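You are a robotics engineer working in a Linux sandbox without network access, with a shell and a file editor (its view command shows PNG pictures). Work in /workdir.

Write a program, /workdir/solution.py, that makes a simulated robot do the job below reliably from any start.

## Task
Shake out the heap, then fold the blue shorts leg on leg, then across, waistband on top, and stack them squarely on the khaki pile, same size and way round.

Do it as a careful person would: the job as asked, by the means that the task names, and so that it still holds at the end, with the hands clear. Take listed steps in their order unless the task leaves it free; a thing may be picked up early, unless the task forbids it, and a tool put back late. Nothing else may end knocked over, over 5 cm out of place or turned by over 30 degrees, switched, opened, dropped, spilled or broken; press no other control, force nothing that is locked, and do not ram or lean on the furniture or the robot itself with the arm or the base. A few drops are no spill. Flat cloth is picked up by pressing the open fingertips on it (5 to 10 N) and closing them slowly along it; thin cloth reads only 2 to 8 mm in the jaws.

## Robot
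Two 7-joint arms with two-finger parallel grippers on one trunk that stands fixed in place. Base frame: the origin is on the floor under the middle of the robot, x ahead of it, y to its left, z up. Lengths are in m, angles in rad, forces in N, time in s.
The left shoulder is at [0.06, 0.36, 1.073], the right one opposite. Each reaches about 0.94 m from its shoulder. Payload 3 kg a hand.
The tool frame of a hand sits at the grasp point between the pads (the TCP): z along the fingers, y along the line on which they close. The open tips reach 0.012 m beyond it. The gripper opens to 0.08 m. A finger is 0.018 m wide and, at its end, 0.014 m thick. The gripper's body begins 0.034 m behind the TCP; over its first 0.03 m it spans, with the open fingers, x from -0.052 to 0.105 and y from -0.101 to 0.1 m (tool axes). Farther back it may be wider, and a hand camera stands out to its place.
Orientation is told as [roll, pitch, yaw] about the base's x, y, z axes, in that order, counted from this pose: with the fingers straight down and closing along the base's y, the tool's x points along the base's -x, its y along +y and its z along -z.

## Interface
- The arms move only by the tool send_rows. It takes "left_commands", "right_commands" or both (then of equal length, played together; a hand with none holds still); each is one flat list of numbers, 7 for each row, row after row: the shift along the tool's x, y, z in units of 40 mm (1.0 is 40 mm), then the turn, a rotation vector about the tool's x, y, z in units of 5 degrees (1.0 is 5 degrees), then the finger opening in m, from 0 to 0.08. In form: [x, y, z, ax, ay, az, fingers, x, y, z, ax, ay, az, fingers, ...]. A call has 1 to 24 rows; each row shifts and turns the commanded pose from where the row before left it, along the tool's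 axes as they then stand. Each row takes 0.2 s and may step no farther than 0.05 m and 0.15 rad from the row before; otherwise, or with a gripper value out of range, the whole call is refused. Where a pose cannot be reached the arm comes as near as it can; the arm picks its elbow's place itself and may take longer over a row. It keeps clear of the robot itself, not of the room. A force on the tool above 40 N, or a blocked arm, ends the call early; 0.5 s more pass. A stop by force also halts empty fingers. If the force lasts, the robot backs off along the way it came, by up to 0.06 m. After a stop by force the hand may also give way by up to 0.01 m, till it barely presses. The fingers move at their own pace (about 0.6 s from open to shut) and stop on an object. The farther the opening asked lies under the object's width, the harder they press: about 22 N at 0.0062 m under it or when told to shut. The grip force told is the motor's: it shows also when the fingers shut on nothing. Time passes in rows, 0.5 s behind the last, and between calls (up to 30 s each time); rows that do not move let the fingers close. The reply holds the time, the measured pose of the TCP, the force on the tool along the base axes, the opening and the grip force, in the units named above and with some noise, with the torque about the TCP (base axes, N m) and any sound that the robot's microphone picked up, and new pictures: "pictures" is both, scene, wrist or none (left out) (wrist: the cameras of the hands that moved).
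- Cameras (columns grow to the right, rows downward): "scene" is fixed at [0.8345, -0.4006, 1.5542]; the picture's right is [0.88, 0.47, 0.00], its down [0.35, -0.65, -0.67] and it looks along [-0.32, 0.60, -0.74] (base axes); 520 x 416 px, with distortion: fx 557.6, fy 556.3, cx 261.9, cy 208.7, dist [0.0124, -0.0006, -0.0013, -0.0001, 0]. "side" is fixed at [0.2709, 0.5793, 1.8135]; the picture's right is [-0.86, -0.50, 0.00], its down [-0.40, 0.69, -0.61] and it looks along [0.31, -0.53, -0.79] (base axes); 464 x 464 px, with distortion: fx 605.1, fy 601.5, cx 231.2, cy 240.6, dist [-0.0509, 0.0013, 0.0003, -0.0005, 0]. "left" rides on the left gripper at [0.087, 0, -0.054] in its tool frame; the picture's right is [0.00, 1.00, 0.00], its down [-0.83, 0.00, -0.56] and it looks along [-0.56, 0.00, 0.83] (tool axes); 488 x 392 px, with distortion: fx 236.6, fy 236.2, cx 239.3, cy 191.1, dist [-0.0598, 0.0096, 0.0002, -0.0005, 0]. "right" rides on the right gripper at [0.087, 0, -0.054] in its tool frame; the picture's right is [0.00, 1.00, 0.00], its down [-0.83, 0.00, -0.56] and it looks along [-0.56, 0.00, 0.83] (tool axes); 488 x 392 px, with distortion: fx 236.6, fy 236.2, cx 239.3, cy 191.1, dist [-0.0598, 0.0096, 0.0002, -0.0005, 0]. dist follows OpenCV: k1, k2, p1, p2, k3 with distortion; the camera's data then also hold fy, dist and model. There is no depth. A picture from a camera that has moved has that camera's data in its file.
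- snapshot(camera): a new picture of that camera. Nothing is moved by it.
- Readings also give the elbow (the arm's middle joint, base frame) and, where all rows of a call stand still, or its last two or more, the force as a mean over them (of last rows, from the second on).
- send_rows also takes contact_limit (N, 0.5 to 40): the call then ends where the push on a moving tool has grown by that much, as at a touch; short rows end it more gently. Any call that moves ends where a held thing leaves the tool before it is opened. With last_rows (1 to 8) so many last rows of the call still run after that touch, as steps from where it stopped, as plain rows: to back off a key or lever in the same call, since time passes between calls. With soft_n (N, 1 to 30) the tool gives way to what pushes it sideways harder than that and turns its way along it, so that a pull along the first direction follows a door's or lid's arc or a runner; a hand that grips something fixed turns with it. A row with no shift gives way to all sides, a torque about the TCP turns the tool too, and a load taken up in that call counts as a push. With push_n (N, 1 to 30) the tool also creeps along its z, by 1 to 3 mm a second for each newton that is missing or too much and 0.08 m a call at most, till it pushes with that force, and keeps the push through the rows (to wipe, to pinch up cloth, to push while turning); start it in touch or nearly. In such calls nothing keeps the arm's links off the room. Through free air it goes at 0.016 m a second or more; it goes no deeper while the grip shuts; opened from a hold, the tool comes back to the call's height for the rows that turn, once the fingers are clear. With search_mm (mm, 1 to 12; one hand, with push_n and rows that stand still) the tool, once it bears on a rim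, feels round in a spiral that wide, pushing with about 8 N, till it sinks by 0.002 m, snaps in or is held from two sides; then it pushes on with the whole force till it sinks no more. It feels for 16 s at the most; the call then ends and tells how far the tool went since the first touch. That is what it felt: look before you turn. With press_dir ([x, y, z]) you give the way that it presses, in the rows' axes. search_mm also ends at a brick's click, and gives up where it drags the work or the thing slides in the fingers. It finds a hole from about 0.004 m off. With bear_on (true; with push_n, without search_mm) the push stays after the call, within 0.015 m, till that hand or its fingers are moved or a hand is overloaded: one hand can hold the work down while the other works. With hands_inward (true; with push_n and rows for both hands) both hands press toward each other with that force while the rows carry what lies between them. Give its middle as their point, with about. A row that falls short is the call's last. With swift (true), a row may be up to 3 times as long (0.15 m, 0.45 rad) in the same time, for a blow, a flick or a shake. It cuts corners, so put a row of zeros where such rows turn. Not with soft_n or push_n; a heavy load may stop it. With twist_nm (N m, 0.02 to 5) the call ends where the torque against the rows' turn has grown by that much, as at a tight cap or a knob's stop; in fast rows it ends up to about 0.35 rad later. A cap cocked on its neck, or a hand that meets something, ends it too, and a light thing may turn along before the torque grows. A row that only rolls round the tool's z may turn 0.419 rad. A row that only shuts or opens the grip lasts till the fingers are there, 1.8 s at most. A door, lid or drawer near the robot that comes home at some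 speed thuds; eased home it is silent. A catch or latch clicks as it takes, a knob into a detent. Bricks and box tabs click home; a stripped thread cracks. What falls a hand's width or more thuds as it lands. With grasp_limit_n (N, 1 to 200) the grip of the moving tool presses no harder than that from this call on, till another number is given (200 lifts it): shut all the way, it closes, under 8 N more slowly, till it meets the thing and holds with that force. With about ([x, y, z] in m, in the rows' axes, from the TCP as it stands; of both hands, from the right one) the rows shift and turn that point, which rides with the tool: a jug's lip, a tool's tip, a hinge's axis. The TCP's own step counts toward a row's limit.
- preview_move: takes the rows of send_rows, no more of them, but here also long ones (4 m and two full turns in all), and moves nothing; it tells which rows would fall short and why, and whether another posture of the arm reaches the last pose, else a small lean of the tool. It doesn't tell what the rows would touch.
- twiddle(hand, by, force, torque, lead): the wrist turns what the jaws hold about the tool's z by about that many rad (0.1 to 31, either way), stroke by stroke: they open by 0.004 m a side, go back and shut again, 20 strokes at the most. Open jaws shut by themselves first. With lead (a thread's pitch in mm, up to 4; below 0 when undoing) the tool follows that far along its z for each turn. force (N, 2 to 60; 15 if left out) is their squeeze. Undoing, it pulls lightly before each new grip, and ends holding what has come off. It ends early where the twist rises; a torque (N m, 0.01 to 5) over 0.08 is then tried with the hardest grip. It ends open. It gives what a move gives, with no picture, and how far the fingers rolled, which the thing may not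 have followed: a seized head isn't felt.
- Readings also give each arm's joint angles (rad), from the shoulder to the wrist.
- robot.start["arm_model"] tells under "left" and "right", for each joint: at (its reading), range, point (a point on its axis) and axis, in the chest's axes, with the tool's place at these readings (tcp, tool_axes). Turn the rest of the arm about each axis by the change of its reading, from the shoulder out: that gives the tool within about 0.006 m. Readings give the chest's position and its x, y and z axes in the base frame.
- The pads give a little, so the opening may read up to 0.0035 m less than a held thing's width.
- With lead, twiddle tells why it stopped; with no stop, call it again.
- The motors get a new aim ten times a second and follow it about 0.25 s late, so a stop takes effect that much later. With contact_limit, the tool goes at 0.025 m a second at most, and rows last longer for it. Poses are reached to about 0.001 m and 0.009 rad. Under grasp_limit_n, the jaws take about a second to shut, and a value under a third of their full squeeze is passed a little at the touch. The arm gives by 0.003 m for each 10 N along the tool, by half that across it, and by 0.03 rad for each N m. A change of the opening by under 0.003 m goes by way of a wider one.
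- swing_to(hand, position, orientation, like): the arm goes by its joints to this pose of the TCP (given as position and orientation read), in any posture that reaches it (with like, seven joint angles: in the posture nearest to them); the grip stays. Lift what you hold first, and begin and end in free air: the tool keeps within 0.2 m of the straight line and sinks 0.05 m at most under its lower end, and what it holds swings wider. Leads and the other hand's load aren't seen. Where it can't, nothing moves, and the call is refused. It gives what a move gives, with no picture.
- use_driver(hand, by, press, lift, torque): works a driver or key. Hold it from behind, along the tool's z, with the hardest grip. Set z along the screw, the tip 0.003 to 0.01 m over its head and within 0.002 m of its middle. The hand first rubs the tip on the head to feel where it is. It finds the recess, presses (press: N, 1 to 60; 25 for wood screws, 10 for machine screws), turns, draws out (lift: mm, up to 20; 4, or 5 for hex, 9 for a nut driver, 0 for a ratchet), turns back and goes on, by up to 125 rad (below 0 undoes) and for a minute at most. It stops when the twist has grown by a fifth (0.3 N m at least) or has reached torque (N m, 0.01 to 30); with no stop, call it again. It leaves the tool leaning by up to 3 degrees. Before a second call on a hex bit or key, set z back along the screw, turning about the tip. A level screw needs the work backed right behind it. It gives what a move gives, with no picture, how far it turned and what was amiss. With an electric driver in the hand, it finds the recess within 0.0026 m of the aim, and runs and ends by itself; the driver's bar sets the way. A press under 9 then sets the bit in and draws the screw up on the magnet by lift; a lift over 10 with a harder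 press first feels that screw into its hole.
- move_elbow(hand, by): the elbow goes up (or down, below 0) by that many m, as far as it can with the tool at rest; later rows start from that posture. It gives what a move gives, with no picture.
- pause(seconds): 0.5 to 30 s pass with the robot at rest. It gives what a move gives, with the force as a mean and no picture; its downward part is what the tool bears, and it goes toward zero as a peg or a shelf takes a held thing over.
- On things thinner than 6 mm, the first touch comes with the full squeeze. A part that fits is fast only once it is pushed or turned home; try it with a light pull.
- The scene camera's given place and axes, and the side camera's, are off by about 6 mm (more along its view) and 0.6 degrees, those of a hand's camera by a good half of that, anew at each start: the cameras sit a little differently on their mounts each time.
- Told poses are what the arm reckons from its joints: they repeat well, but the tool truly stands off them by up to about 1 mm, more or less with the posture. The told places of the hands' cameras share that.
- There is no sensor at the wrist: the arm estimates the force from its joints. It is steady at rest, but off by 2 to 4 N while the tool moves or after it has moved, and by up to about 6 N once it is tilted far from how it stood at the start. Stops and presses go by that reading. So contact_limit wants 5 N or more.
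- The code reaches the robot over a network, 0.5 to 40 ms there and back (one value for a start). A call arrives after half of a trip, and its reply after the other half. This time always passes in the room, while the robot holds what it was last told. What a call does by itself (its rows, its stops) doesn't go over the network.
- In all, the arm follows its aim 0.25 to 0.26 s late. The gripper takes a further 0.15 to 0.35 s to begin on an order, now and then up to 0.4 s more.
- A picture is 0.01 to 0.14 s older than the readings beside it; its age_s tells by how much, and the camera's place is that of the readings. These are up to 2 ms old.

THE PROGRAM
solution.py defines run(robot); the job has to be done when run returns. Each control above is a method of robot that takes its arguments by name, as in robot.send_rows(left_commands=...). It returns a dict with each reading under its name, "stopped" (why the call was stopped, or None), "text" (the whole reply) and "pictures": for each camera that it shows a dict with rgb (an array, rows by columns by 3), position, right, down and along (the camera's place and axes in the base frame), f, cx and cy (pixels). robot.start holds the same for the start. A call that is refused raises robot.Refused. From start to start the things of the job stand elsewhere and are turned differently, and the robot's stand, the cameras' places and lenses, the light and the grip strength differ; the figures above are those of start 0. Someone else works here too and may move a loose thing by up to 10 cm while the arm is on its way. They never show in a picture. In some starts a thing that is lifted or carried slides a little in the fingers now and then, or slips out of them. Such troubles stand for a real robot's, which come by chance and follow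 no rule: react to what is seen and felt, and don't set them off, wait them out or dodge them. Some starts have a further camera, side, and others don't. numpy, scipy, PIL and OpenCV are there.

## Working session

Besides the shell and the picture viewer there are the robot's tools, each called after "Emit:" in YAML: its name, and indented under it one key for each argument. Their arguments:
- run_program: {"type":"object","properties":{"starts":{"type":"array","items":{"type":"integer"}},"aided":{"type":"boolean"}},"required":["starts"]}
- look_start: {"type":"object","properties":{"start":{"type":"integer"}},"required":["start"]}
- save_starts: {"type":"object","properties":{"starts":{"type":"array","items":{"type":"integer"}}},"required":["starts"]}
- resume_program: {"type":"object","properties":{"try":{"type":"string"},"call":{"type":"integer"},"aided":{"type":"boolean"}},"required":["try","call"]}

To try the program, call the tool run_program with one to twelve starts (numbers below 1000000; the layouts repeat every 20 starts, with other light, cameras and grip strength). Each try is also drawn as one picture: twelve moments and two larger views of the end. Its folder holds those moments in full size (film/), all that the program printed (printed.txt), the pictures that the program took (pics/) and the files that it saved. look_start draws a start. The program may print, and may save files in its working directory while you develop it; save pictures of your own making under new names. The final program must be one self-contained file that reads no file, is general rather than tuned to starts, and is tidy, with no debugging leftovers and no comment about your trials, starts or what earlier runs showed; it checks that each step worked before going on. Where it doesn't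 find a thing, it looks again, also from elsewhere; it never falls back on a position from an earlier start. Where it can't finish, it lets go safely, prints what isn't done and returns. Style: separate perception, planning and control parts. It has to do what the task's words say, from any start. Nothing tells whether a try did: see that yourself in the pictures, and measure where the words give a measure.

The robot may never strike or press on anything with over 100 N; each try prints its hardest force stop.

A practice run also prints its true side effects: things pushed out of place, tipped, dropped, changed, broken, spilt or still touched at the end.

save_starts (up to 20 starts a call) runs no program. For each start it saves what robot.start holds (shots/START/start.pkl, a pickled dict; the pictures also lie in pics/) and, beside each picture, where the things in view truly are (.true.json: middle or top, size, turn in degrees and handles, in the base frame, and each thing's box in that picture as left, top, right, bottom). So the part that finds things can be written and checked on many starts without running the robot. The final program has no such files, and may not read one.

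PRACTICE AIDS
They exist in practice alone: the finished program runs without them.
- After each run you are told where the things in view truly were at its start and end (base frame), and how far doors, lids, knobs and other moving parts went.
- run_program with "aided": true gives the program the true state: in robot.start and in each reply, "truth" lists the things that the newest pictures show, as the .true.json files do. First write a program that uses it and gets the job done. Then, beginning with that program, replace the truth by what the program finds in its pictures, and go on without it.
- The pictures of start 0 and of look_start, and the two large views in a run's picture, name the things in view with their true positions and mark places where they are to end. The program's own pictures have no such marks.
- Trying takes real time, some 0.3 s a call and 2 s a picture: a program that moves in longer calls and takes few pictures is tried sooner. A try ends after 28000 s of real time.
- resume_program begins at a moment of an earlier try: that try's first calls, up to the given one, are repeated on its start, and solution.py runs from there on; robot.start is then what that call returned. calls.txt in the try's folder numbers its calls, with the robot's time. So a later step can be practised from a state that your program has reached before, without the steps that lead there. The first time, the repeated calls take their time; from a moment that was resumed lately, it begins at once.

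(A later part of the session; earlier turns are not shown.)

View /workdir/runs/026_start92/film.png

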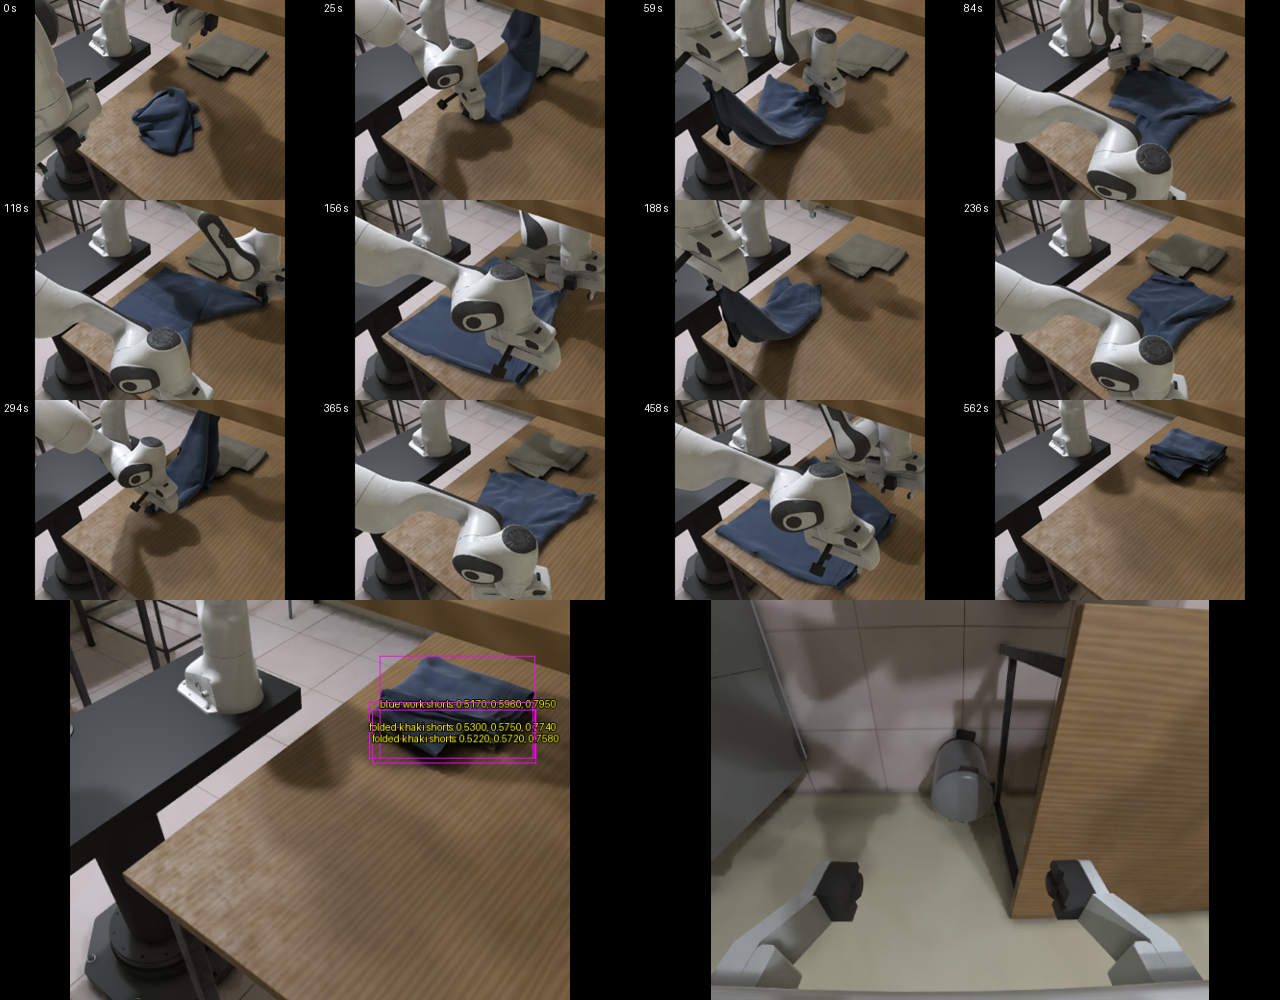

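```bash
cd /workdir; grep -n "leant\|hardest press" runs/02[0-6]_*/log.txt runs/026_*/printed.txt 2>/dev/null | cut -c1-260 | head -60; ls runs | tail -30
```

```text
runs/025_start78/log.txt:236:    | the left wrist leant on something, up to 74 N
runs/025_start78/log.txt:237:    | hardest press of base, trunk or arm so far: 47 N
runs/025_start78/log.txt:241:    | hardest press of base, trunk or arm so far: 47 N
runs/025_start78/log.txt:244:    | the left wrist leant on something, up to 43 N
runs/025_start78/log.txt:245:    | hardest press of base, trunk or arm so far: 47 N
runs/025_start78/log.txt:249:    | the left wrist leant on something, up to 115 N
runs/025_start78/log.txt:250:    | hardest press of base, trunk or arm so far: 47 N
runs/025_start78/log.txt:255:    | the left wrist leant on something, up to 51 N
runs/025_start78/log.txt:256:    | hardest press of base, trunk or arm so far: 47 N
runs/025_start78/log.txt:260:    | the left wrist leant on something, up to 35 N
runs/025_start78/log.txt:261:    | hardest press of base, trunk or arm so far: 47 N
runs/025_start78/log.txt:264:    | the left wrist leant on something, up to 38 N
runs/025_start78/log.txt:265:    | hardest press of base, trunk or arm so far: 47 N
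runs/025_start78/log.txt:269:    | the left wrist leant on something, up to 51 N
runs/025_start78/log.txt:270:    | hardest press of base, trunk or arm so far: 48 N
runs/025_start78/log.txt:277:    | hardest press of base, trunk or arm so far: 48 N
runs/025_start78/log.txt:280:    | hardest press of base, trunk or arm so far: 48 N
runs/025_start78/log.txt:283:    | hardest press of base, trunk or arm so far: 48 N
runs/025_start78/log.txt:286:    | hardest press of base, trunk or arm so far: 48 N
runs/025_start78/log.txt:290:    | hardest press of base, trunk or arm so far: 48 N
runs/025_start78/log.txt:293:    | hardest press of base, trunk or arm so far: 48 N
runs/025_start78/log.txt:298:    | hardest press of base, trunk or arm so far: 48 N
runs/025_start79/log.txt:234:    | the left wrist leant on something, up to 28 N
runs/025_start83/log.txt:197:    | the left wrist leant on something, up to 8 N
runs/025_start86/log.txt:224:    | the left wrist leant on something, up to 144 N
runs/025_start86/log.txt:225:    | hardest press of base, trunk or arm so far: 72 N
runs/025_start86/log.txt:229:    | hardest press of base, trunk or arm so far: 72 N
runs/025_start86/log.txt:232:    | the left wrist leant on something, up to 47 N
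runs/025_start86/log.txt:233:    | hardest press of base, trunk or arm so far: 72 N
runs/025_start86/log.txt:237:    | the left wrist leant on something, up to 52 N
runs/025_start86/log.txt:238:    | hardest press of base, trunk or arm so far: 72 N
runs/025_start86/log.txt:243:    | the left wrist leant on something, up to 63 N
runs/025_start86/log.txt:244:    | hardest press of base, trunk or arm so far: 72 N
runs/025_start86/log.txt:248:    | hardest press of base, trunk or arm so far: 72 N
runs/025_start86/log.txt:251:    | the left wrist leant on something, up to 47 N
runs/025_start86/log.txt:252:    | hardest press of base, trunk or arm so far: 72 N
runs/025_start86/log.txt:256:    | the left wrist leant on something, up to 32 N
runs/025_start86/log.txt:257:    | hardest press of base, trunk or arm so far: 72 N
runs/025_start86/log.txt:264:    | hardest press of base, trunk or arm so far: 72 N
runs/025_start86/log.txt:267:    | hardest press of base, trunk or arm so far: 72 N
runs/025_start86/log.txt:270:    | hardest press of base, trunk or arm so far: 72 N
runs/025_start86/log.txt:273:    | hardest press of base, trunk or arm so far: 72 N
runs/025_start86/log.txt:277:    | hardest press of base, trunk or arm so far: 72 N
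runs/025_start86/log.txt:280:    | hardest press of base, trunk or arm so far: 72 N
runs/025_start86/log.txt:285:    | hardest press of base, trunk or arm so far: 72 N
runs/025_start87/log.txt:301:    | the left wrist leant on something, up to 125 N
runs/025_start87/log.txt:333:    | the left wrist leant on something, up to 82 N
runs/025_start87/log.txt:334:    | hardest press of base, trunk or arm so far: 37 N
runs/025_start87/log.txt:338:    | hardest press of base, trunk or arm so far: 37 N
runs/025_start87/log.txt:341:    | the left wrist leant on something, up to 18 N
runs/025_start87/log.txt:342:    | hardest press of base, trunk or arm so far: 37 N
runs/025_start87/log.txt:347:    | the left wrist leant on something, up to 23 N
runs/025_start87/log.txt:348:    | hardest press of base, trunk or arm so far: 37 N
runs/025_start87/log.txt:352:    | the left wrist leant on something, up to 14 N
runs/025_start87/log.txt:353:    | hardest press of base, trunk or arm so far: 37 N
runs/025_start87/log.txt:356:    | the left wrist leant on something, up to 31 N
runs/025_start87/log.txt:357:    | hardest press of base, trunk or arm so far: 37 N
runs/025_start87/log.txt:361:    | the left wrist leant on something, up to 24 N
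runs/025_start87/log.txt:362:    | hardest press of base, trunk or arm so far: 37 N
runs/025_start87/log.txt:369:    | hardest press of base, trunk or arm so far: 37 N
024_start72
024_start73
024_start74
024_start75
024_start76
024_start77
025_start78
025_start79
025_start80
025_start81
025_start82
025_start83
025_start84
025_start85
025_start86
025_start87
025_start88
025_start89
026_start100
026_start101
026_start90
026_start91
026_start92
026_start93
026_start94
026_start95
026_start96
026_start97
026_start98
026_start99
```

```bash
cd /workdir; wc -l src/*; cat src/a_head.py src/d_ctl.py
```

```text
  125 src/a_head.py
  232 src/b_see.py
  322 src/c_plan.py
  223 src/d_ctl.py
  337 src/e_job.py
   56 src/z_harness.py
 1295 total
"""Shake out the blue shorts, fold them leg on leg and across, and stack them on the khaki pile.

The heap is passed from hand to hand by its lowest tip until it hangs by the two outer hem
corners. Laid down like that it shows its waistband, by which it is shaken and laid flat. The left
leg is turned onto the right one. Both hands then pinch the line of the cross fold, lift it and lay
the pack on the pile. The right arm cannot reach over the pile where it stands, so the left hand
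slides it nearer for this and back to its place afterwards.
The hand cameras check every step; a step that went wrong is done again.
"""
import re
from contextlib import suppress
from dataclasses import dataclass
from enum import IntEnum
from typing import NamedTuple, Optional

import cv2
import numpy as np
from scipy.ndimage import map_coordinates
from scipy.optimize import least_squares
from scipy.spatial.transform import Rotation

HANDS = ("left", "right")
SIDE = {"left": 1.0, "right": -1.0}
OTHER = {"left": "right", "right": "left"}
SHOULDER = {"left": np.array([0.06, 0.36]), "right": np.array([0.06, -0.36])}
SHOULDER_Z = 1.073
HAND_LENGTH, WRIST_OFFSET = 0.21, 0.088
X_AXIS, Y_AXIS = np.eye(2)
FINGERS_DOWN = np.diag([-1.0, 1.0, -1.0])
FINGERTIP = 0.012
FINGER_HALF_WIDTH = 0.009
OPEN = 0.08

TABLE_Z = 0.75
TABLE_NEAR = 0.285
TABLE_RIGHT = -0.15
PILE_TOP = TABLE_Z + 0.032
PILE_HALF_SIZE = np.array([0.139, 0.158])
LAYER = 0.001

# Outlines run counter-clockwise in the garment's own frame: x toward the waistband, y to the left.
# The flat and the halved shorts have their origin in the middle of the waistband.
SIDE_SEAM = [(0.0, 0.19), (-0.04, 0.193), (-0.10, 0.222), (-0.15, 0.245), (-0.20, 0.258),
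             (-0.28, 0.275), (-0.35, 0.287), (-0.46, 0.30)]
INSEAM = [(-0.46, 0.045), (-0.29, 0.015)]
RIGHT_HALF = [(x, -y) for x, y in (SIDE_SEAM + INSEAM)[::-1]]
FLAT_SHAPE = SIDE_SEAM + INSEAM + RIGHT_HALF
HALF_SHAPE = [(0.0, 0.0), (-0.27, 0.0)] + RIGHT_HALF
FOLDED_SHAPE = [(0.128, 0.151), (-0.137, 0.152), (-0.142, -0.122), (0.041, -0.149),
                (0.050, -0.073), (0.124, -0.035)]


class Setback(Exception):
    """A step did not work out; the job can go on from a new look."""


# ======================================================================================
# Geometry
# ======================================================================================

def unit(vector):
    vector = np.asarray(vector, float)
    return vector / max(np.linalg.norm(vector), 1e-9)


def direction(angle):
    return np.array([np.cos(angle), np.sin(angle)])


def angle_of(vector):
    return np.arctan2(vector[1], vector[0])


def wrap(angle, around=0.0, period=2 * np.pi):
    return (angle - around + period / 2) % period - period / 2 + around


def at(xy, z):
    return np.array([xy[0], xy[1], z])


def upright(yaw=0.0):
    """The tool's rotation with the fingers straight down."""
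    return Rotation.from_euler("z", yaw).as_matrix() @ FINGERS_DOWN


def leaning(rotation, toward, degrees):
    """The rotation tipped so that the fingers point that far toward a level direction."""
    x, y = unit(toward)
    return Rotation.from_rotvec(np.array([y, -x, 0.0]) * np.radians(degrees)).as_matrix() @ rotation


def blend(first, second, share):
    turn = Rotation.from_matrix(first.T @ second).as_rotvec()
    return first @ Rotation.from_rotvec(turn * share).as_matrix()


@dataclass
class Frame:
    """A place and a heading on the table."""
    origin: np.ndarray
    heading: float

    @property
    def ahead(self):
        return direction(self.heading)

    @property
    def left(self):
        return direction(self.heading + np.pi / 2)

    def to_base(self, points):
        return self.origin + np.asarray(points, float) @ np.array([self.ahead, self.left])

    def to_own(self, points):
        return (np.asarray(points, float) - self.origin) @ np.array([self.ahead, self.left]).T


def along_outline(corners, spacing=0.008):
    corners = np.array(corners + corners[:1], float)
    run = np.r_[0, np.cumsum(np.linalg.norm(np.diff(corners, axis=0), axis=1))]
    marks = np.arange(0, run[-1], spacing)
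    return np.c_[np.interp(marks, run, corners[:, 0]), np.interp(marks, run, corners[:, 1])]


# ======================================================================================
# Control
# ======================================================================================

ROWS_PER_CALL = 24
PLAIN_STEP, PLAIN_TURN, SWIFT_TURN = 0.048, 0.145, 0.3
EMPTY_GAP = 0.0012
SWING_HEIGHT = TABLE_Z + 0.2
HOME = {hand: Way(np.array([0.46, SIDE[hand] * 0.3, 1.12]), upright()) for hand in HANDS}
HOME_JOINTS = (0.0, -0.3, 0.0, 2.3, 0.0, 1.1, 0.0)


class Unreached(Setback):
    """An arm stopped short of its path."""


class Arms:
    """Turns waypoints into rows, and watches that the arms follow them and keep hold."""

    def __init__(self, robot):
        self.robot = robot
        self.reading = robot.start
        self.aim = {hand: self.measured(hand, OPEN) for hand in HANDS}
        self.holding = set()

    def measured(self, hand, opening):
        rotation = Rotation.from_euler("xyz", self.reading[hand + "_orientation"]).as_matrix() @ FINGERS_DOWN
        return Way(np.array(self.reading[hand + "_position"]), rotation, opening)

    def position(self, hand):
        return self.aim[hand].position

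    def gap(self, hand):
        return self.reading[hand + "_finger_gap"]

    def span(self):
        return np.linalg.norm(self.position("left") - self.position("right"))

    def move(self, paths, step=PLAIN_STEP, **options):
        """Plays the paths together, or as far as a touch that was asked for."""
        turn = PLAIN_TURN
        if step > PLAIN_STEP:
            turn, options = SWIFT_TURN, dict(options, swift=True)
        poses = self._interpolate(paths, step, turn)
        while any(poses.values()):
            stop = self._send({hand: ways[:ROWS_PER_CALL] for hand, ways in poses.items()}, options)
            if stop is None:
                poses = {hand: ways[ROWS_PER_CALL:] for hand, ways in poses.items()}
            elif "left the tool" in stop:
                row = int(re.search(r"row (\d+)", stop)[1])
                poses = self._interpolate({hand: ways[row - 1:] for hand, ways in poses.items()}, step, turn)
            elif "contact_limit" in options:
                return
            else:
                raise Unreached(stop)

    def travel(self, goals):
        """Takes empty hands through free air, one at a time if they get in each other's way."""
        for hand in goals:
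            if self._twisted(hand):
                with suppress(Unreached):
                    self._swing(hand, HOME[hand])
        for group in [tuple(goals)] + [(hand,) for hand in goals]:
            with suppress(Unreached):
                self.move({hand: self._route(hand, goals[hand]) for hand in group}, 0.1)
            if all(self._is_at(hand, goal) for hand, goal in goals.items()):
                return
        for hand, goal in goals.items():
            if not self._is_at(hand, goal):
                self._swing(hand, goal)

    def pinch(self, pinches, firmly=False):
        """Presses the open fingertips on the cloth and closes them slowly along it.

        Tips that come to stand high, on a crease, are pressed down again once they have slid off it.
        """
        self.move({hand: [Way(above(hand, pinch.position, lift), pinch.rotation, pinch.opening)
                          for lift in (0.07, 0.02, 0.005, 0.0)] for hand, pinch in pinches.items()}, 0.08)
        for hand, pinch in pinches.items():
            if pinch.doubt > 0.012:
                self.move({hand: [Way(pinch.position - [0, 0, pinch.doubt])]}, contact_limit=5)
        shares = np.linspace(0, 1, 7)
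        self._press(pinches, firmly)
        if any(self.reading[hand + "_position"][2] > pinch.position[2] + 0.001 for hand, pinch in pinches.items()):
            self._close(pinches, shares[:3])
            self._press(pinches, firmly)
            shares = shares[2:]
        self._close(pinches, shares)
        self.holding |= set(pinches)
        self._check_holds()

    def lift(self, hands):
        self.move({hand: [Way(above(hand, self.position(hand), 0.12))] for hand in hands}, 0.08)

    def push(self, hand, descent, stroke, retreat):
        """Sets the fingers down beside a thing, feeling whether they land on it, and pushes it along."""
        self.move({hand: descent[:-1]}, 0.08)
        try:
            self.move({hand: descent[-1:]}, contact_limit=10)
            if self.position(hand)[2] > descent[-1].position[2] + 0.005:
                raise Setback("the fingers did not get down beside the pile")
            self.move({hand: stroke}, 0.02)
        finally:
            self.move({hand: [Way(self.position(hand) + at(retreat, lift)) for lift in (0.004, 0.12)]})

    def let_go(self, retreats, opening=0.05):
        """Opens the hands, draws them out of the cloth by the given level shifts and lifts them."""
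        self.holding -= set(retreats)
        paths = {}
        for hand, retreat in retreats.items():
            out = self.position(hand) + at(retreat, 0.008)
            paths[hand] = [Way(opening=opening), Way(out), Way(out + [0, 0, 0.035]),
                           Way(above(hand, out, 0.1), None, OPEN)]
        if paths:
            with suppress(Unreached):
                self.move(paths)

    def pictures(self, hands):
        return [self.robot.snapshot(camera=hand)["pictures"][hand] for hand in hands]

    def _press(self, hands, firmly):
        self.move({hand: (5 if firmly else 3) * [Way()] for hand in hands}, push_n=9 if firmly else 6)

    def _close(self, pinches, shares):
        paths = {}
        for hand, pinch in pinches.items():
            start = self._resting_place(hand) - shares[0] * pinch.shift
            paths[hand] = [Way(start + share * pinch.shift, None, (1 - share) * pinch.opening)
                           for share in shares] + 2 * [Way()]
        self.move(paths)

    def _resting_place(self, hand):
        """Where a pressing hand is to close; tips that stand beside the cloth would jam on the bare wood."""
        position, rotation, _ = self.measured(hand, None)
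        lowest = position[2] + FINGERTIP * rotation[2, 2] - FINGER_HALF_WIDTH * abs(rotation[2, 0])
        return position + [0, 0, 0.001] if lowest < TABLE_Z + 0.0015 else self.position(hand)

    def _is_at(self, hand, goal):
        real = self.measured(hand, None)
        return (np.linalg.norm(real.position - goal.position) < 0.012
                and Rotation.from_matrix(real.rotation.T @ goal.rotation).magnitude() < 0.08)

    def _twisted(self, hand):
        """Whether the arm has drifted into a posture that leaves its joints little room."""
        angles = self.reading[hand + "_joint angles"]
        return max(abs(angles[0]), abs(angles[2]), abs(angles[4])) > 1.4

    def _route(self, hand, goal):
        """Rises before it crosses the table, and makes a wide turn by way of the middle of the wrist's range."""
        here, rotation, _ = self.aim[hand]
        risen = above(hand, here, max(0.0, TABLE_Z + 0.12 - here[2]))
        wide = Rotation.from_matrix(rotation.T @ goal.rotation).magnitude() > 2.5
        between = upright(camera_out(hand)) if wide else blend(rotation, goal.rotation, 0.5)
        return [Way(risen), Way((risen + goal.position) / 2, between), goal]

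    def _swing(self, hand, goal):
        """Goes by the joints, from well above the table, into the posture that the arm began with."""
        here = self.position(hand)
        if here[2] < SWING_HEIGHT:
            with suppress(Unreached):
                self.move({hand: [Way(at(here[:2] + 0.3 * (goal.position - here)[:2], SWING_HEIGHT + 0.01))]}, 0.08)
        angles = Rotation.from_matrix(goal.rotation @ FINGERS_DOWN).as_euler("xyz")
        try:
            self.reading = self.robot.swing_to(hand=hand, position=goal.position.tolist(), orientation=angles.tolist(),
                                               like=list(HOME_JOINTS))
        except self.robot.Refused as refusal:
            raise Unreached(f"the {hand} arm finds no way: {refusal}") from refusal
        self.aim[hand] = self.measured(hand, self.aim[hand].opening)

    def _interpolate(self, paths, step, turn):
        poses = {hand: [self.aim[hand]] for hand in paths}
        for index in range(max(map(len, paths.values()))):
            legs = {}
            for hand, path in paths.items():
                start, way = poses[hand][-1], path[index] if index < len(path) else Way()
                legs[hand] = start, Way(*(old if new is None else new for old, new in zip(start, way)))
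            count = int(np.ceil(max(max(np.linalg.norm(end.position - start.position) / step,
                                        Rotation.from_matrix(start.rotation.T @ end.rotation).magnitude() / turn, 1)
                                    for start, end in legs.values())))
            for hand, (start, end) in legs.items():
                poses[hand] += [Way(start.position + share * (end.position - start.position),
                                    blend(start.rotation, end.rotation, share), end.opening)
                                for share in np.arange(1, count + 1) / count]
        return {hand: ways[1:] for hand, ways in poses.items()}

    def _send(self, poses, options):
        commands = {}
        for hand, ways in poses.items():
            rows = []
            for before, after in zip([self.aim[hand]] + ways, ways):
                shift = before.rotation.T @ (after.position - before.position) / 0.04
                turn = Rotation.from_matrix(before.rotation.T @ after.rotation).as_rotvec(degrees=True) / 5
                rows += [*shift, *turn, after.opening]
            commands[hand + "_commands"] = [float(value) for value in rows]
        try:
            self.reading = self.robot.send_rows(**commands, **options)
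        except self.robot.Refused as refusal:
            raise Unreached(f"a move was refused: {refusal}") from refusal
        stop = self.reading["stopped"]
        behind = [hand for hand, ways in poses.items() if not self._follow(hand, ways[-1], stop, options.get("push_n"))]
        self._check_holds()
        if behind and not stop:
            raise Unreached(f"the {behind[0]} arm fell short of its path")
        return str(stop) if stop else None

    def _follow(self, hand, way, stop, push):
        """Notes where the hand is now commanded to be, and tells whether it got where it was sent."""
        real = self.measured(hand, way.opening)
        if push:
            self.aim[hand] = real._replace(position=real.position + 0.0003 * push * real.rotation[:, 2])
            return True
        arrived = self._is_at(hand, way)
        self.aim[hand] = way if arrived and not stop else real
        return arrived

    def _check_holds(self):
        """Layers that settle in the jaws can pass for a loss, so only the opening counts."""
        lost = {hand for hand in self.holding if self.gap(hand) < EMPTY_GAP}
        if lost:
            self.holding -= lost
            raise Setback(f"the {' and the '.join(sorted(lost))} hand holds no cloth")
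```

```bash
cd /workdir; cat src/e_job.py
```

```text
# ======================================================================================
# The job
# ======================================================================================

TIME_LIMIT = 1500.0
MOST_STEPS = 120
BUNCHED_TAIL, SHORTEST_TAIL, CORNER_TAIL = 0.23, 0.30, 0.42
EDGE_INSIDE, EDGE_OUTSIDE, SIZE_TOLERANCE = 0.025, 0.015, 0.025
SURVEY = {"left": Way(np.array([0.44, 0.33, 1.17]), leaning(upright(), -X_AXIS, 8), OPEN),
          "right": Way(np.array([0.44, -0.02, 1.17]), leaning(upright(), -X_AXIS, 8), OPEN)}
PARKED = {"left": Way(np.array([0.42, 0.60, 1.10]), upright(), OPEN),
          "right": Way(np.array([0.42, -0.34, 1.10]), upright(), OPEN)}
OVER_MIDDLE, OVER_FAR_CORNERS = [(0.0, 0.0)], [(0.16, 0.10), (0.16, -0.11)]
LOOKOUTS = [("left", (0.58, 0.58)), ("left", (0.60, 0.80)), ("right", (0.58, -0.12)), ("left", (0.68, 0.25))]
WAY_ASIDE = [(0.62, 0.02, 1.3), (0.62, 0.02, 1.1), (0.5, 0.02, 0.86)]


class Stage(IntEnum):
    """The state that the last step has set out to bring the shorts into."""
    HEAP, LAID, FLAT, HALF, PACK, STACKED = range(6)


class Lost(Exception):
    """A thing is not to be seen from anywhere."""


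class Job:
    """Each step checks what the one before it left, does its part and returns the step to go on with."""

    def __init__(self, robot):
        self.arms = Arms(robot)
        self.pile = None
        self.stage = Stage.HEAP
        self.misses = 0
        self.pile_home = None
        self.lays = []

    def run(self):
        step = self.assess
        for _ in range(MOST_STEPS):
            try:
                step = step()
            except Setback as setback:
                print(f"Setback: {setback}.")
                step = self.recover()
            except Lost as lost:
                print(f"Giving up: {lost}.")
                break
            if step is None:
                return True
            if self.arms.reading["clock"] > TIME_LIMIT and self.stage < Stage.PACK:
                break
        return False

    def assess(self):
        """Takes the shorts on from the state that they are seen to be in."""
        shorts = self.survey()
        if self.stage >= Stage.HALF and (half := find_half(shorts)):
            return self.fold_across(half) if lay_stretch(self.pile) < FULL_STRETCH else self.fetch_pile()
        if self.pile_home:
            return self.return_pile() if is_clear_of(shorts, self.pile) else self.move_aside(shorts)
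        if self.misses >= 2 or len(self.lays) >= 7:
            return self.pick_up(shorts)
        if self.stage >= Stage.FLAT and shorts.area > SPREAD_AREA:
            return self.assess_spread(shorts)
        if self.stage >= Stage.LAID and shorts.area > 0.11 and (ends := find_waistband(shorts, np.pi)):
            return self.spread_by_waistband(shorts, ends)
        if self.stage == Stage.LAID and self.lays == ["tips"] and (corners := find_diagonal(shorts)):
            return self.spread_by_hems(shorts, corners)
        return self.pick_up(shorts)

    def assess_spread(self, shorts):
        """Folds spread shorts or lays them anew; a slight pleat that outlasts several shakes is let pass."""
        tries = self.lays.count("waistband")
        flat = find_flat(shorts, leeway=1.0 if tries < 2 else 1.5)
        if flat and is_in_reach(flat):
            return self.fold_legs(shorts, flat)
        if tries >= 4:
            return self.pick_up(shorts)
        if not is_tucked(shorts) and (ends := find_waistband(shorts, 0.0)):
            return self.spread_by_waistband(shorts, ends)
        return self.spread_by_hems(shorts, [shorts.tip(direction(side * np.radians(135))) for side in (1, -1)])

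    # Looking

    def note_pile(self, picture):
        self.pile = find_pile(View([picture], PILE_TOP), self.pile) or self.pile

    def look_at(self, hand, place):
        pose = Way(np.array([place[0] - 0.04, place[1], 1.12]), leaning(upright(), -X_AXIS, 12), OPEN)
        self.arms.travel({OTHER[hand]: PARKED[OTHER[hand]], hand: pose})
        return self.arms.pictures([hand])[0]

    def survey(self):
        """The shorts, seen by both hands; what is not found at once is looked for from other places."""
        self.arms.travel(SURVEY)
        pictures = self.arms.pictures(HANDS)
        self.note_pile(pictures[0])
        shorts = View(pictures).shorts
        for hand, place in LOOKOUTS:
            if shorts.area and self.pile:
                break
            pictures.append(self.look_at(hand, place))
            self.note_pile(pictures[-1])
            shorts = View(pictures).shorts
        if not shorts.area or not self.pile:
            raise Lost(f"the {'khaki pile is' if shorts.area else 'blue shorts are'} not to be seen")
        return shorts

    def look_at_tail(self, holder):
        """The trailing shorts, and how far out their tip lies from under the hand that holds them."""
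        shorts = View(self.arms.pictures([OTHER[holder]])).shorts
        tip = shorts.tip(-SIDE[holder] * Y_AXIS) if shorts.area else self.arms.position(holder)
        return shorts, abs(tip[1] - self.arms.position(holder)[1])

    # Shaking out

    def pinch(self, pinches):
        self.arms.pinch(pinches, firmly=self.misses > 0)

    def take_hold(self, hand, pinch):
        self.stage, self.lays = Stage.HEAP, []
        self.arms.travel({OTHER[hand]: PARKED[OTHER[hand]],
                          hand: Way(above(hand, pinch.position, 0.14), pinch.rotation)})
        self.pinch({hand: pinch})

    def pick_up(self, shorts):
        self.take_hold(*plan_first_pinch(shorts, self.pile, self.misses % 3))
        return self.shake_out()

    def shake_out(self):
        """Hands the shorts over by their lowest tip until they hang by two far corners, and lays them down."""
        holder, = self.arms.holding
        self.stage, self.lays = Stage.HEAP, []
        for handover in range(4):
            picker = OTHER[holder]
            shorts, tail = self.hang(holder, shake=handover == 0)
            by_corners = tail > CORNER_TAIL
            if tail < SHORTEST_TAIL:
                shorts, tail = self.hang(holder, shake=True, lower=0.11)
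            if tail < BUNCHED_TAIL:
                print("The shorts hang in a bunch.")
                self.misses += 1
                self.put_down()
                return self.assess
            self.pinch({picker: plan_tail_pinch(picker, shorts, self.pile, self.misses % 3)})
            if by_corners or handover == 3:
                break
            self.hand_over(holder, picker)
            holder = picker
        return self.lay_by_tips("tips")

    def hang(self, holder, shake, lower=0.0):
        """Lets the shorts hang from one hand, trails them on the table and looks at them with the other."""
        picker = OTHER[holder]
        top, *trail = plan_trail(holder, lower)
        clear = above(holder, self.arms.position(holder), 0.07)
        rise = at([np.clip(clear[0], 0.42, 0.58), clear[1]], max(clear[2], 1.0))
        self.arms.move({holder: [Way(clear), Way(rise), top], picker: [Way(), PARKED[picker]]}, 0.09)
        if shake:
            self.arms.move({holder: [Way(top.position - [0, 0, drop]) for drop in (0.13, 0, 0.13, 0)]}, 0.14)
        lookout = Way(np.array([0.42, WORK_Y + SIDE[picker] * 0.23, 1.05]))
        self.arms.move({holder: 3 * [Way()] + trail, picker: 5 * [Way()] + [lookout]}, 0.07)
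        return self.look_at_tail(holder)

    def hand_over(self, holder, picker):
        """The hands come nearer to each other while one rises, so that the cloth is never pulled taut."""
        self.arms.move({picker: [Way(self.arms.position(picker) + [0, 0, 0.2])],
                        holder: [Way(at(self.arms.position(holder)[:2] - SIDE[holder] * 0.03 * Y_AXIS, 1.0))]}, 0.08)
        self.arms.holding.discard(holder)
        self.arms.move({holder: [Way(opening=OPEN), Way(), Way(self.arms.position(holder) + [0, 0, 0.08])]})

    def spread_by_hems(self, shorts, corners):
        pinches = {hand: plan_tip_pinch(hand, shorts, corner, self.pile, 3 * LAYER)
                   for hand, corner in zip(HANDS, corners)}
        if None in pinches.values():
            return self.pick_up(shorts)
        self.pinch(pinches)
        self.arms.lift(HANDS)
        return self.lay_by_tips("hems")

    def lay_by_tips(self, kind):
        span = min(self.arms.span(), HEM_SPAN)
        self.arms.move(in_step(spread_pose(SHAKE_CENTRE, span - 0.02)), 0.08)
        self.stage = Stage.LAID
        return self.shake_and_lay(kind, BY_TIPS, span)

    def spread_by_waistband(self, shorts, ends):
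        pinches = {hand: plan_waist_pinch(hand, shorts, end, other_end, self.pile)
                   for hand, end, other_end in zip(HANDS, ends, ends[::-1])}
        if None in pinches.values():
            return self.pick_up(shorts)
        self.stage = Stage.FLAT
        self.pinch(pinches)
        span = min(self.arms.span(), WAIST_SPAN - 0.04)
        self.arms.lift(HANDS)
        self.arms.move(in_step(spread_pose(SHAKE_CENTRE, span)), 0.08)
        self.arms.move(in_step(spread_pose(SHAKE_CENTRE, WAIST_SPAN)), contact_limit=5)
        return self.shake_and_lay("waistband", BY_WAIST, max(span, self.arms.span() - 0.008))

    def shake_and_lay(self, kind, lay, span):
        self.arms.move(plan_shake(lay, span), 0.14)
        self.arms.move(plan_spread_lay(lay, span))
        self.arms.let_go({hand: 0.012 * X_AXIS for hand in HANDS})
        self.lays.append(kind)
        self.misses = 0
        return self.assess

    # Folding

    def fold_legs(self, shorts, flat):
        self.stage = Stage.HALF
        pinches, goals = plan_leg_fold(shorts, flat, self.pile)
        self.arms.travel({"left": Way(at(pinches["left"].position, 0.98) - [0.04, 0, 0], upright()),
                          "right": Way(np.array([0.37, 0.20, 0.98]), upright(2.2))})
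        self.pinch(pinches)
        self.arms.move({hand: plan_arc(self.arms.aim[hand], goals[hand]) for hand in HANDS}, 0.08)
        self.arms.let_go({"left": -0.025 * flat.left, "right": -0.02 * (flat.left + flat.ahead)}, 0.035)
        return self.assess

    def fold_across(self, half):
        """The shorts are measured anew by the camera that measures the pile, so that its error cancels."""
        shorts = View([self.look_at("left", half.to_base([along, -0.13])) for along in (-0.25, -0.13)]).shorts
        half = find_half(shorts) or half
        line = plan_cross_line(half)
        pinches = plan_cross_pinches(shorts, line, self.pile)
        self.arms.travel({hand: Way(at(pinch.position, 1.0) + [-0.03, SIDE[hand] * 0.04, 0], pinch.rotation)
                          for hand, pinch in pinches.items()})
        self.arms.pinch(pinches, firmly=True)
        self.arms.move(plan_cross_lift(Frame(self.arms.position("right")[:2], line.heading), self.arms.span()))
        return self.lay_pack()

    # Stacking

    def fetch_pile(self):
        self.pile_home = self.pile_home or self.pile
        self.slide_pile(plan_stacking_place(self.pile), LEFT_SIDE)
        return self.assess

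    def slide_pile(self, goal, side):
        descent, stroke, retreat = plan_pile_push(self.pile, goal, side)
        self.arms.travel({"right": PARKED["right"], "left": descent[0]})
        self.arms.push("left", descent, stroke, retreat)
        self.pile = goal

    def lay_pack(self):
        self.stage = Stage.PACK
        carry, lay = plan_cross_lay(self.arms.span(), self.pile)
        self.arms.move(carry)
        self.arms.move(lay, 0.04)
        self.arms.let_go({hand: -0.012 * self.pile.ahead for hand in HANDS})
        return self.check_stack

    def look_at_pile(self, places):
        """What lies on the pile; a rim is seen truly only from straight above."""
        pictures = [self.look_at("left", self.pile.origin + place) for place in places]
        self.note_pile(pictures[0])
        return View(pictures, draped_height(self.pile)).shorts

    def check_stack(self):
        shorts = self.look_at_pile(OVER_MIDDLE + OVER_FAR_CORNERS)
        if find_pack(shorts) is None:
            return self.start_over("The pack is out of shape.")
        errors = edge_errors(shorts, self.pile)
        print("Far, left, near and right edge beyond the pile's, in mm:", np.round(errors * 1000))
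        size_error = np.abs(errors[:2] + errors[2:]).max()
        if errors.min() < -EDGE_INSIDE or errors.max() > EDGE_OUTSIDE or size_error > SIZE_TOLERANCE:
            return self.start_over("The pack does not match the pile.")
        self.stage = Stage.STACKED
        return self.return_pile

    def return_pile(self):
        """Slides the pile back to where it stood; under a pack that lies squarely, its place is that of the pack."""
        for _ in range(4):
            if not self.pile_home or self.pile.to_own(self.pile_home.origin)[1] < 0.015:
                break
            try:
                self.slide_pile(self.pile_home, RIGHT_SIDE)
            except Setback as setback:
                print(f"Setback: {setback}.")
            shorts = self.look_at_pile(OVER_MIDDLE)
            if self.stage == Stage.STACKED:
                self.pile = find_pack(shorts) or self.pile
        self.pile_home = None
        return None if self.stage == Stage.STACKED else self.assess

    def move_aside(self, shorts):
        """Takes spoilt shorts away from the pile."""
        self.take_hold(*plan_middle_pinch(shorts, self.pile, self.misses % 3))
        self.put_down()
        return self.assess

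    # Setbacks

    def start_over(self, reason):
        print(reason)
        self.stage = Stage.HALF
        return self.assess

    def recover(self):
        """Frees the hands, but for one that has the shorts in the air, and tells the step to go on with."""
        arms = self.arms
        self.misses += 1
        aloft = [hand for hand in HANDS if hand in arms.holding and arms.position(hand)[2] > TABLE_Z + 0.1]
        with suppress(Setback):
            arms.let_go({hand: np.zeros(2) for hand in HANDS
                         if hand not in aloft[:1] and arms.aim[hand].opening < OPEN})
        if arms.holding and self.misses % 3 and not self.pile_home:
            return self.shake_out
        self.put_down()
        return {Stage.PACK: self.check_stack, Stage.STACKED: self.return_pile}.get(self.stage, self.assess)

    def put_down(self):
        """Lays whatever is still held on the right side of the table."""
        for hand in tuple(self.arms.holding):
            here = self.arms.position(hand)
            places = [(np.clip(here[0], 0.45, 0.6), here[1], 1.25)] + WAY_ASIDE
            self.stage = Stage.HEAP
            with suppress(Setback):
                self.arms.travel({OTHER[hand]: PARKED[OTHER[hand]]})
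                self.arms.move({hand: [Way(np.array(place), outward(hand, place, 25)) for place in places]})
            self.arms.let_go({hand: np.zeros(2)})

    def finish(self):
        self.put_down()
        with suppress(Setback):
            self.return_pile()
        with suppress(Setback):
            self.arms.travel(PARKED)


def run(robot):
    job = Job(robot)
    done = job.run()
    job.finish()
    print("Done: the shorts lie folded on the khaki pile." if done else
          "Not done: the shorts do not lie neatly folded on the khaki pile.")
```

```bash
cd /workdir; for f in runs/*/log.txt; do n=$(grep -c "leant" $f); [ $n -gt 0 ] && echo "$f $n $(grep leant $f | sed 's/.*up to //' | tr '\n' ' ')"; done; ls shots | head -30; ls shots/0 shots/0/pics; sed -n 215,235p runs/025_start86/log.txt | cut -c1-250; sed -n 295,304p runs/025_start87/log.txt | cut -c1-250
```

```text
runs/014_start10/log.txt 2 12 N 16 N 
runs/025_start78/log.txt 7 74 N 43 N 115 N 51 N 35 N 38 N 51 N 
runs/025_start79/log.txt 1 28 N 
runs/025_start83/log.txt 1 8 N 
runs/025_start86/log.txt 6 144 N 47 N 52 N 63 N 47 N 32 N 
runs/025_start87/log.txt 7 125 N 82 N 18 N 23 N 14 N 31 N 24 N 
0
1
10
11
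12
13
14
15
16
17
18
19
2
3
4
5
6
7
8
9
shots/0:
pics
start.pkl

shots/0/pics:
000_left.json
000_left.png
000_left.true.json
000_right.json
000_right.png
000_right.true.json
000_scene.json
000_scene.png
000_scene.true.json
000_side.json
000_side.png
000_side.true.json
#87 send 5r real 18 t 241.2 L[0.4431, 0.5469, 0.9248] g0.0799 F[0.0, 1.9, -1.3] R[0.392, 0.3446, 0.9263] g0.0796 F[1.4, 0.0, -0.3]
   q [0.063, -0.152, -0.576, 2.677, 0.391, 0.536, -2.684] [1.107, 0.749, 0.117, 1.44, -0.829, 0.764, 0.351]
   T [[0.566, 0.243, 0.778], [0.534, 0.265, 0.786], [0.65, 0.357, 0.807], [0.681, 0.351, 0.797]] neck [0.696, 0.53, 0.799] open 0.32 top 0.821
STEP check_stack after call 87 t 241.2
#88 send 9r real 3 t 243.5 L[0.5031, 0.4125, 1.1192] g0.0799 F[-1.1, 0.5, -1.1] R[0.4192, -0.3396, 1.0991] g0.0796 F[-0.4, 2.6, 0.4]
   q [-0.284, -0.211, 0.166, 2.142, 0.003, 1.422, -0.12] [0.482, -0.665, -0.375, 2.578, -0.237, 1.197, 0.269]
KEEP 11 checkstack after call 89
#90 send 3r real 3 t 246.3 L[0.6269, 0.5006, 1.1247] g0.0799 F[0.1, -0.4, -0.7] R[0.4195, -0.34, 1.0987] g0.0796 F[-0.1, 0.4, 0.3]
   q [-0.323, 0.215, 0.11, 1.62, -0.075, 1.515, -0.204] [0.48, -0.658, -0.37, 2.576, -0.241, 1.199, 0.272]
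    | the left wrist leant on something, up to 144 N
    | hardest press of base, trunk or arm so far: 72 N
    | stopped in row 3 (left hand): the arm was blocked (hand on something outside); the commanded pose is now the measured one
#91 send 3r real 1 t 247.4 L[0.6273, 0.5004, 1.1247] g0.0799 F[0.5, -0.2, -1.1] R[0.4195, -0.34, 1.0998] g0.0796 F[-0.1, 0.2, 0.1]
   q [-0.323, 0.215, 0.11, 1.618, -0.077, 1.515, -0.204] [0.48, -0.66, -0.37, 2.574, -0.241, 1.203, 0.272]
    | hardest press of base, trunk or arm so far: 72 N
#92 send 3r real 2 t 249.3 L[0.6269, 0.5045, 1.1229] g0.0799 F[0.0, 1.7, -0.8] R[0.42, -0.3401, 1.0995] g0.0796 F[-0.3, -0.1, -1.7]
   q [-0.325, 0.216, 0.106, 1.62, -0.077, 1.51, -0.211] [0.48, -0.658, -0.37, 2.573, -0.241, 1.201, 0.272]
    | the left wrist leant on something, up to 47 N
    | hardest press of base, trunk or arm so far: 72 N
    | stopped in row 3 (left hand): the arm was blocked (hand on something outside); the commanded pose is now the measured one
#93 swin 0r real 2 t 251.1 L[0.6284, 0.5081, 1.1239] g0.0799 F[0.0, 0.3, 0.8] R[0.4201, -0.34, 1.0993] g0.0796 F[0.7, -0.6, 0.0]
STEP fold_across after call 116 t 288.4
#117 send 5r real 2 t 290.6 L[0.5191, 0.0093, 1.1203] g0.0798 F[0.3, 1.0, 0.4] R[0.4197, -0.3398, 1.1005] g0.08 F[-2.7, -1.3, 0.1]
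   q [0.274, 0.18, 0.368, 1.698, 0.063, 1.447, 0.628] [0.033, -0.613, 0.021, 2.578, 0.016, 1.173, 0.042]
KEEP 13 foldacross after call 118
#119 send 3r real 2 t 292.1 L[0.6353, 0.0085, 1.1208] g0.0798 F[0.3, 0.7, -0.7] R[0.4198, -0.34, 1.0998] g0.08 F[-1.2, 0.6, 1.1]
   q [0.302, 0.562, 0.319, 1.14, -0.049, 1.639, 0.592] [0.031, -0.611, 0.021, 2.58, 0.014, 1.173, 0.044]
    | the left wrist leant on something, up to 125 N
    | stopped in row 3 (left hand): the arm was blocked; the commanded pose is now the measured one
KEEP 14 foldacross after call 120
#121 send 7r real 2 t 294.3 L[0.5183, 0.1454, 1.0001] g0.0798 F[1.4, 0.8, -1.0] R[0.5106, -0.1382, 0.9992] g0.08 F[-0.5, 0.2, 1.2]
```

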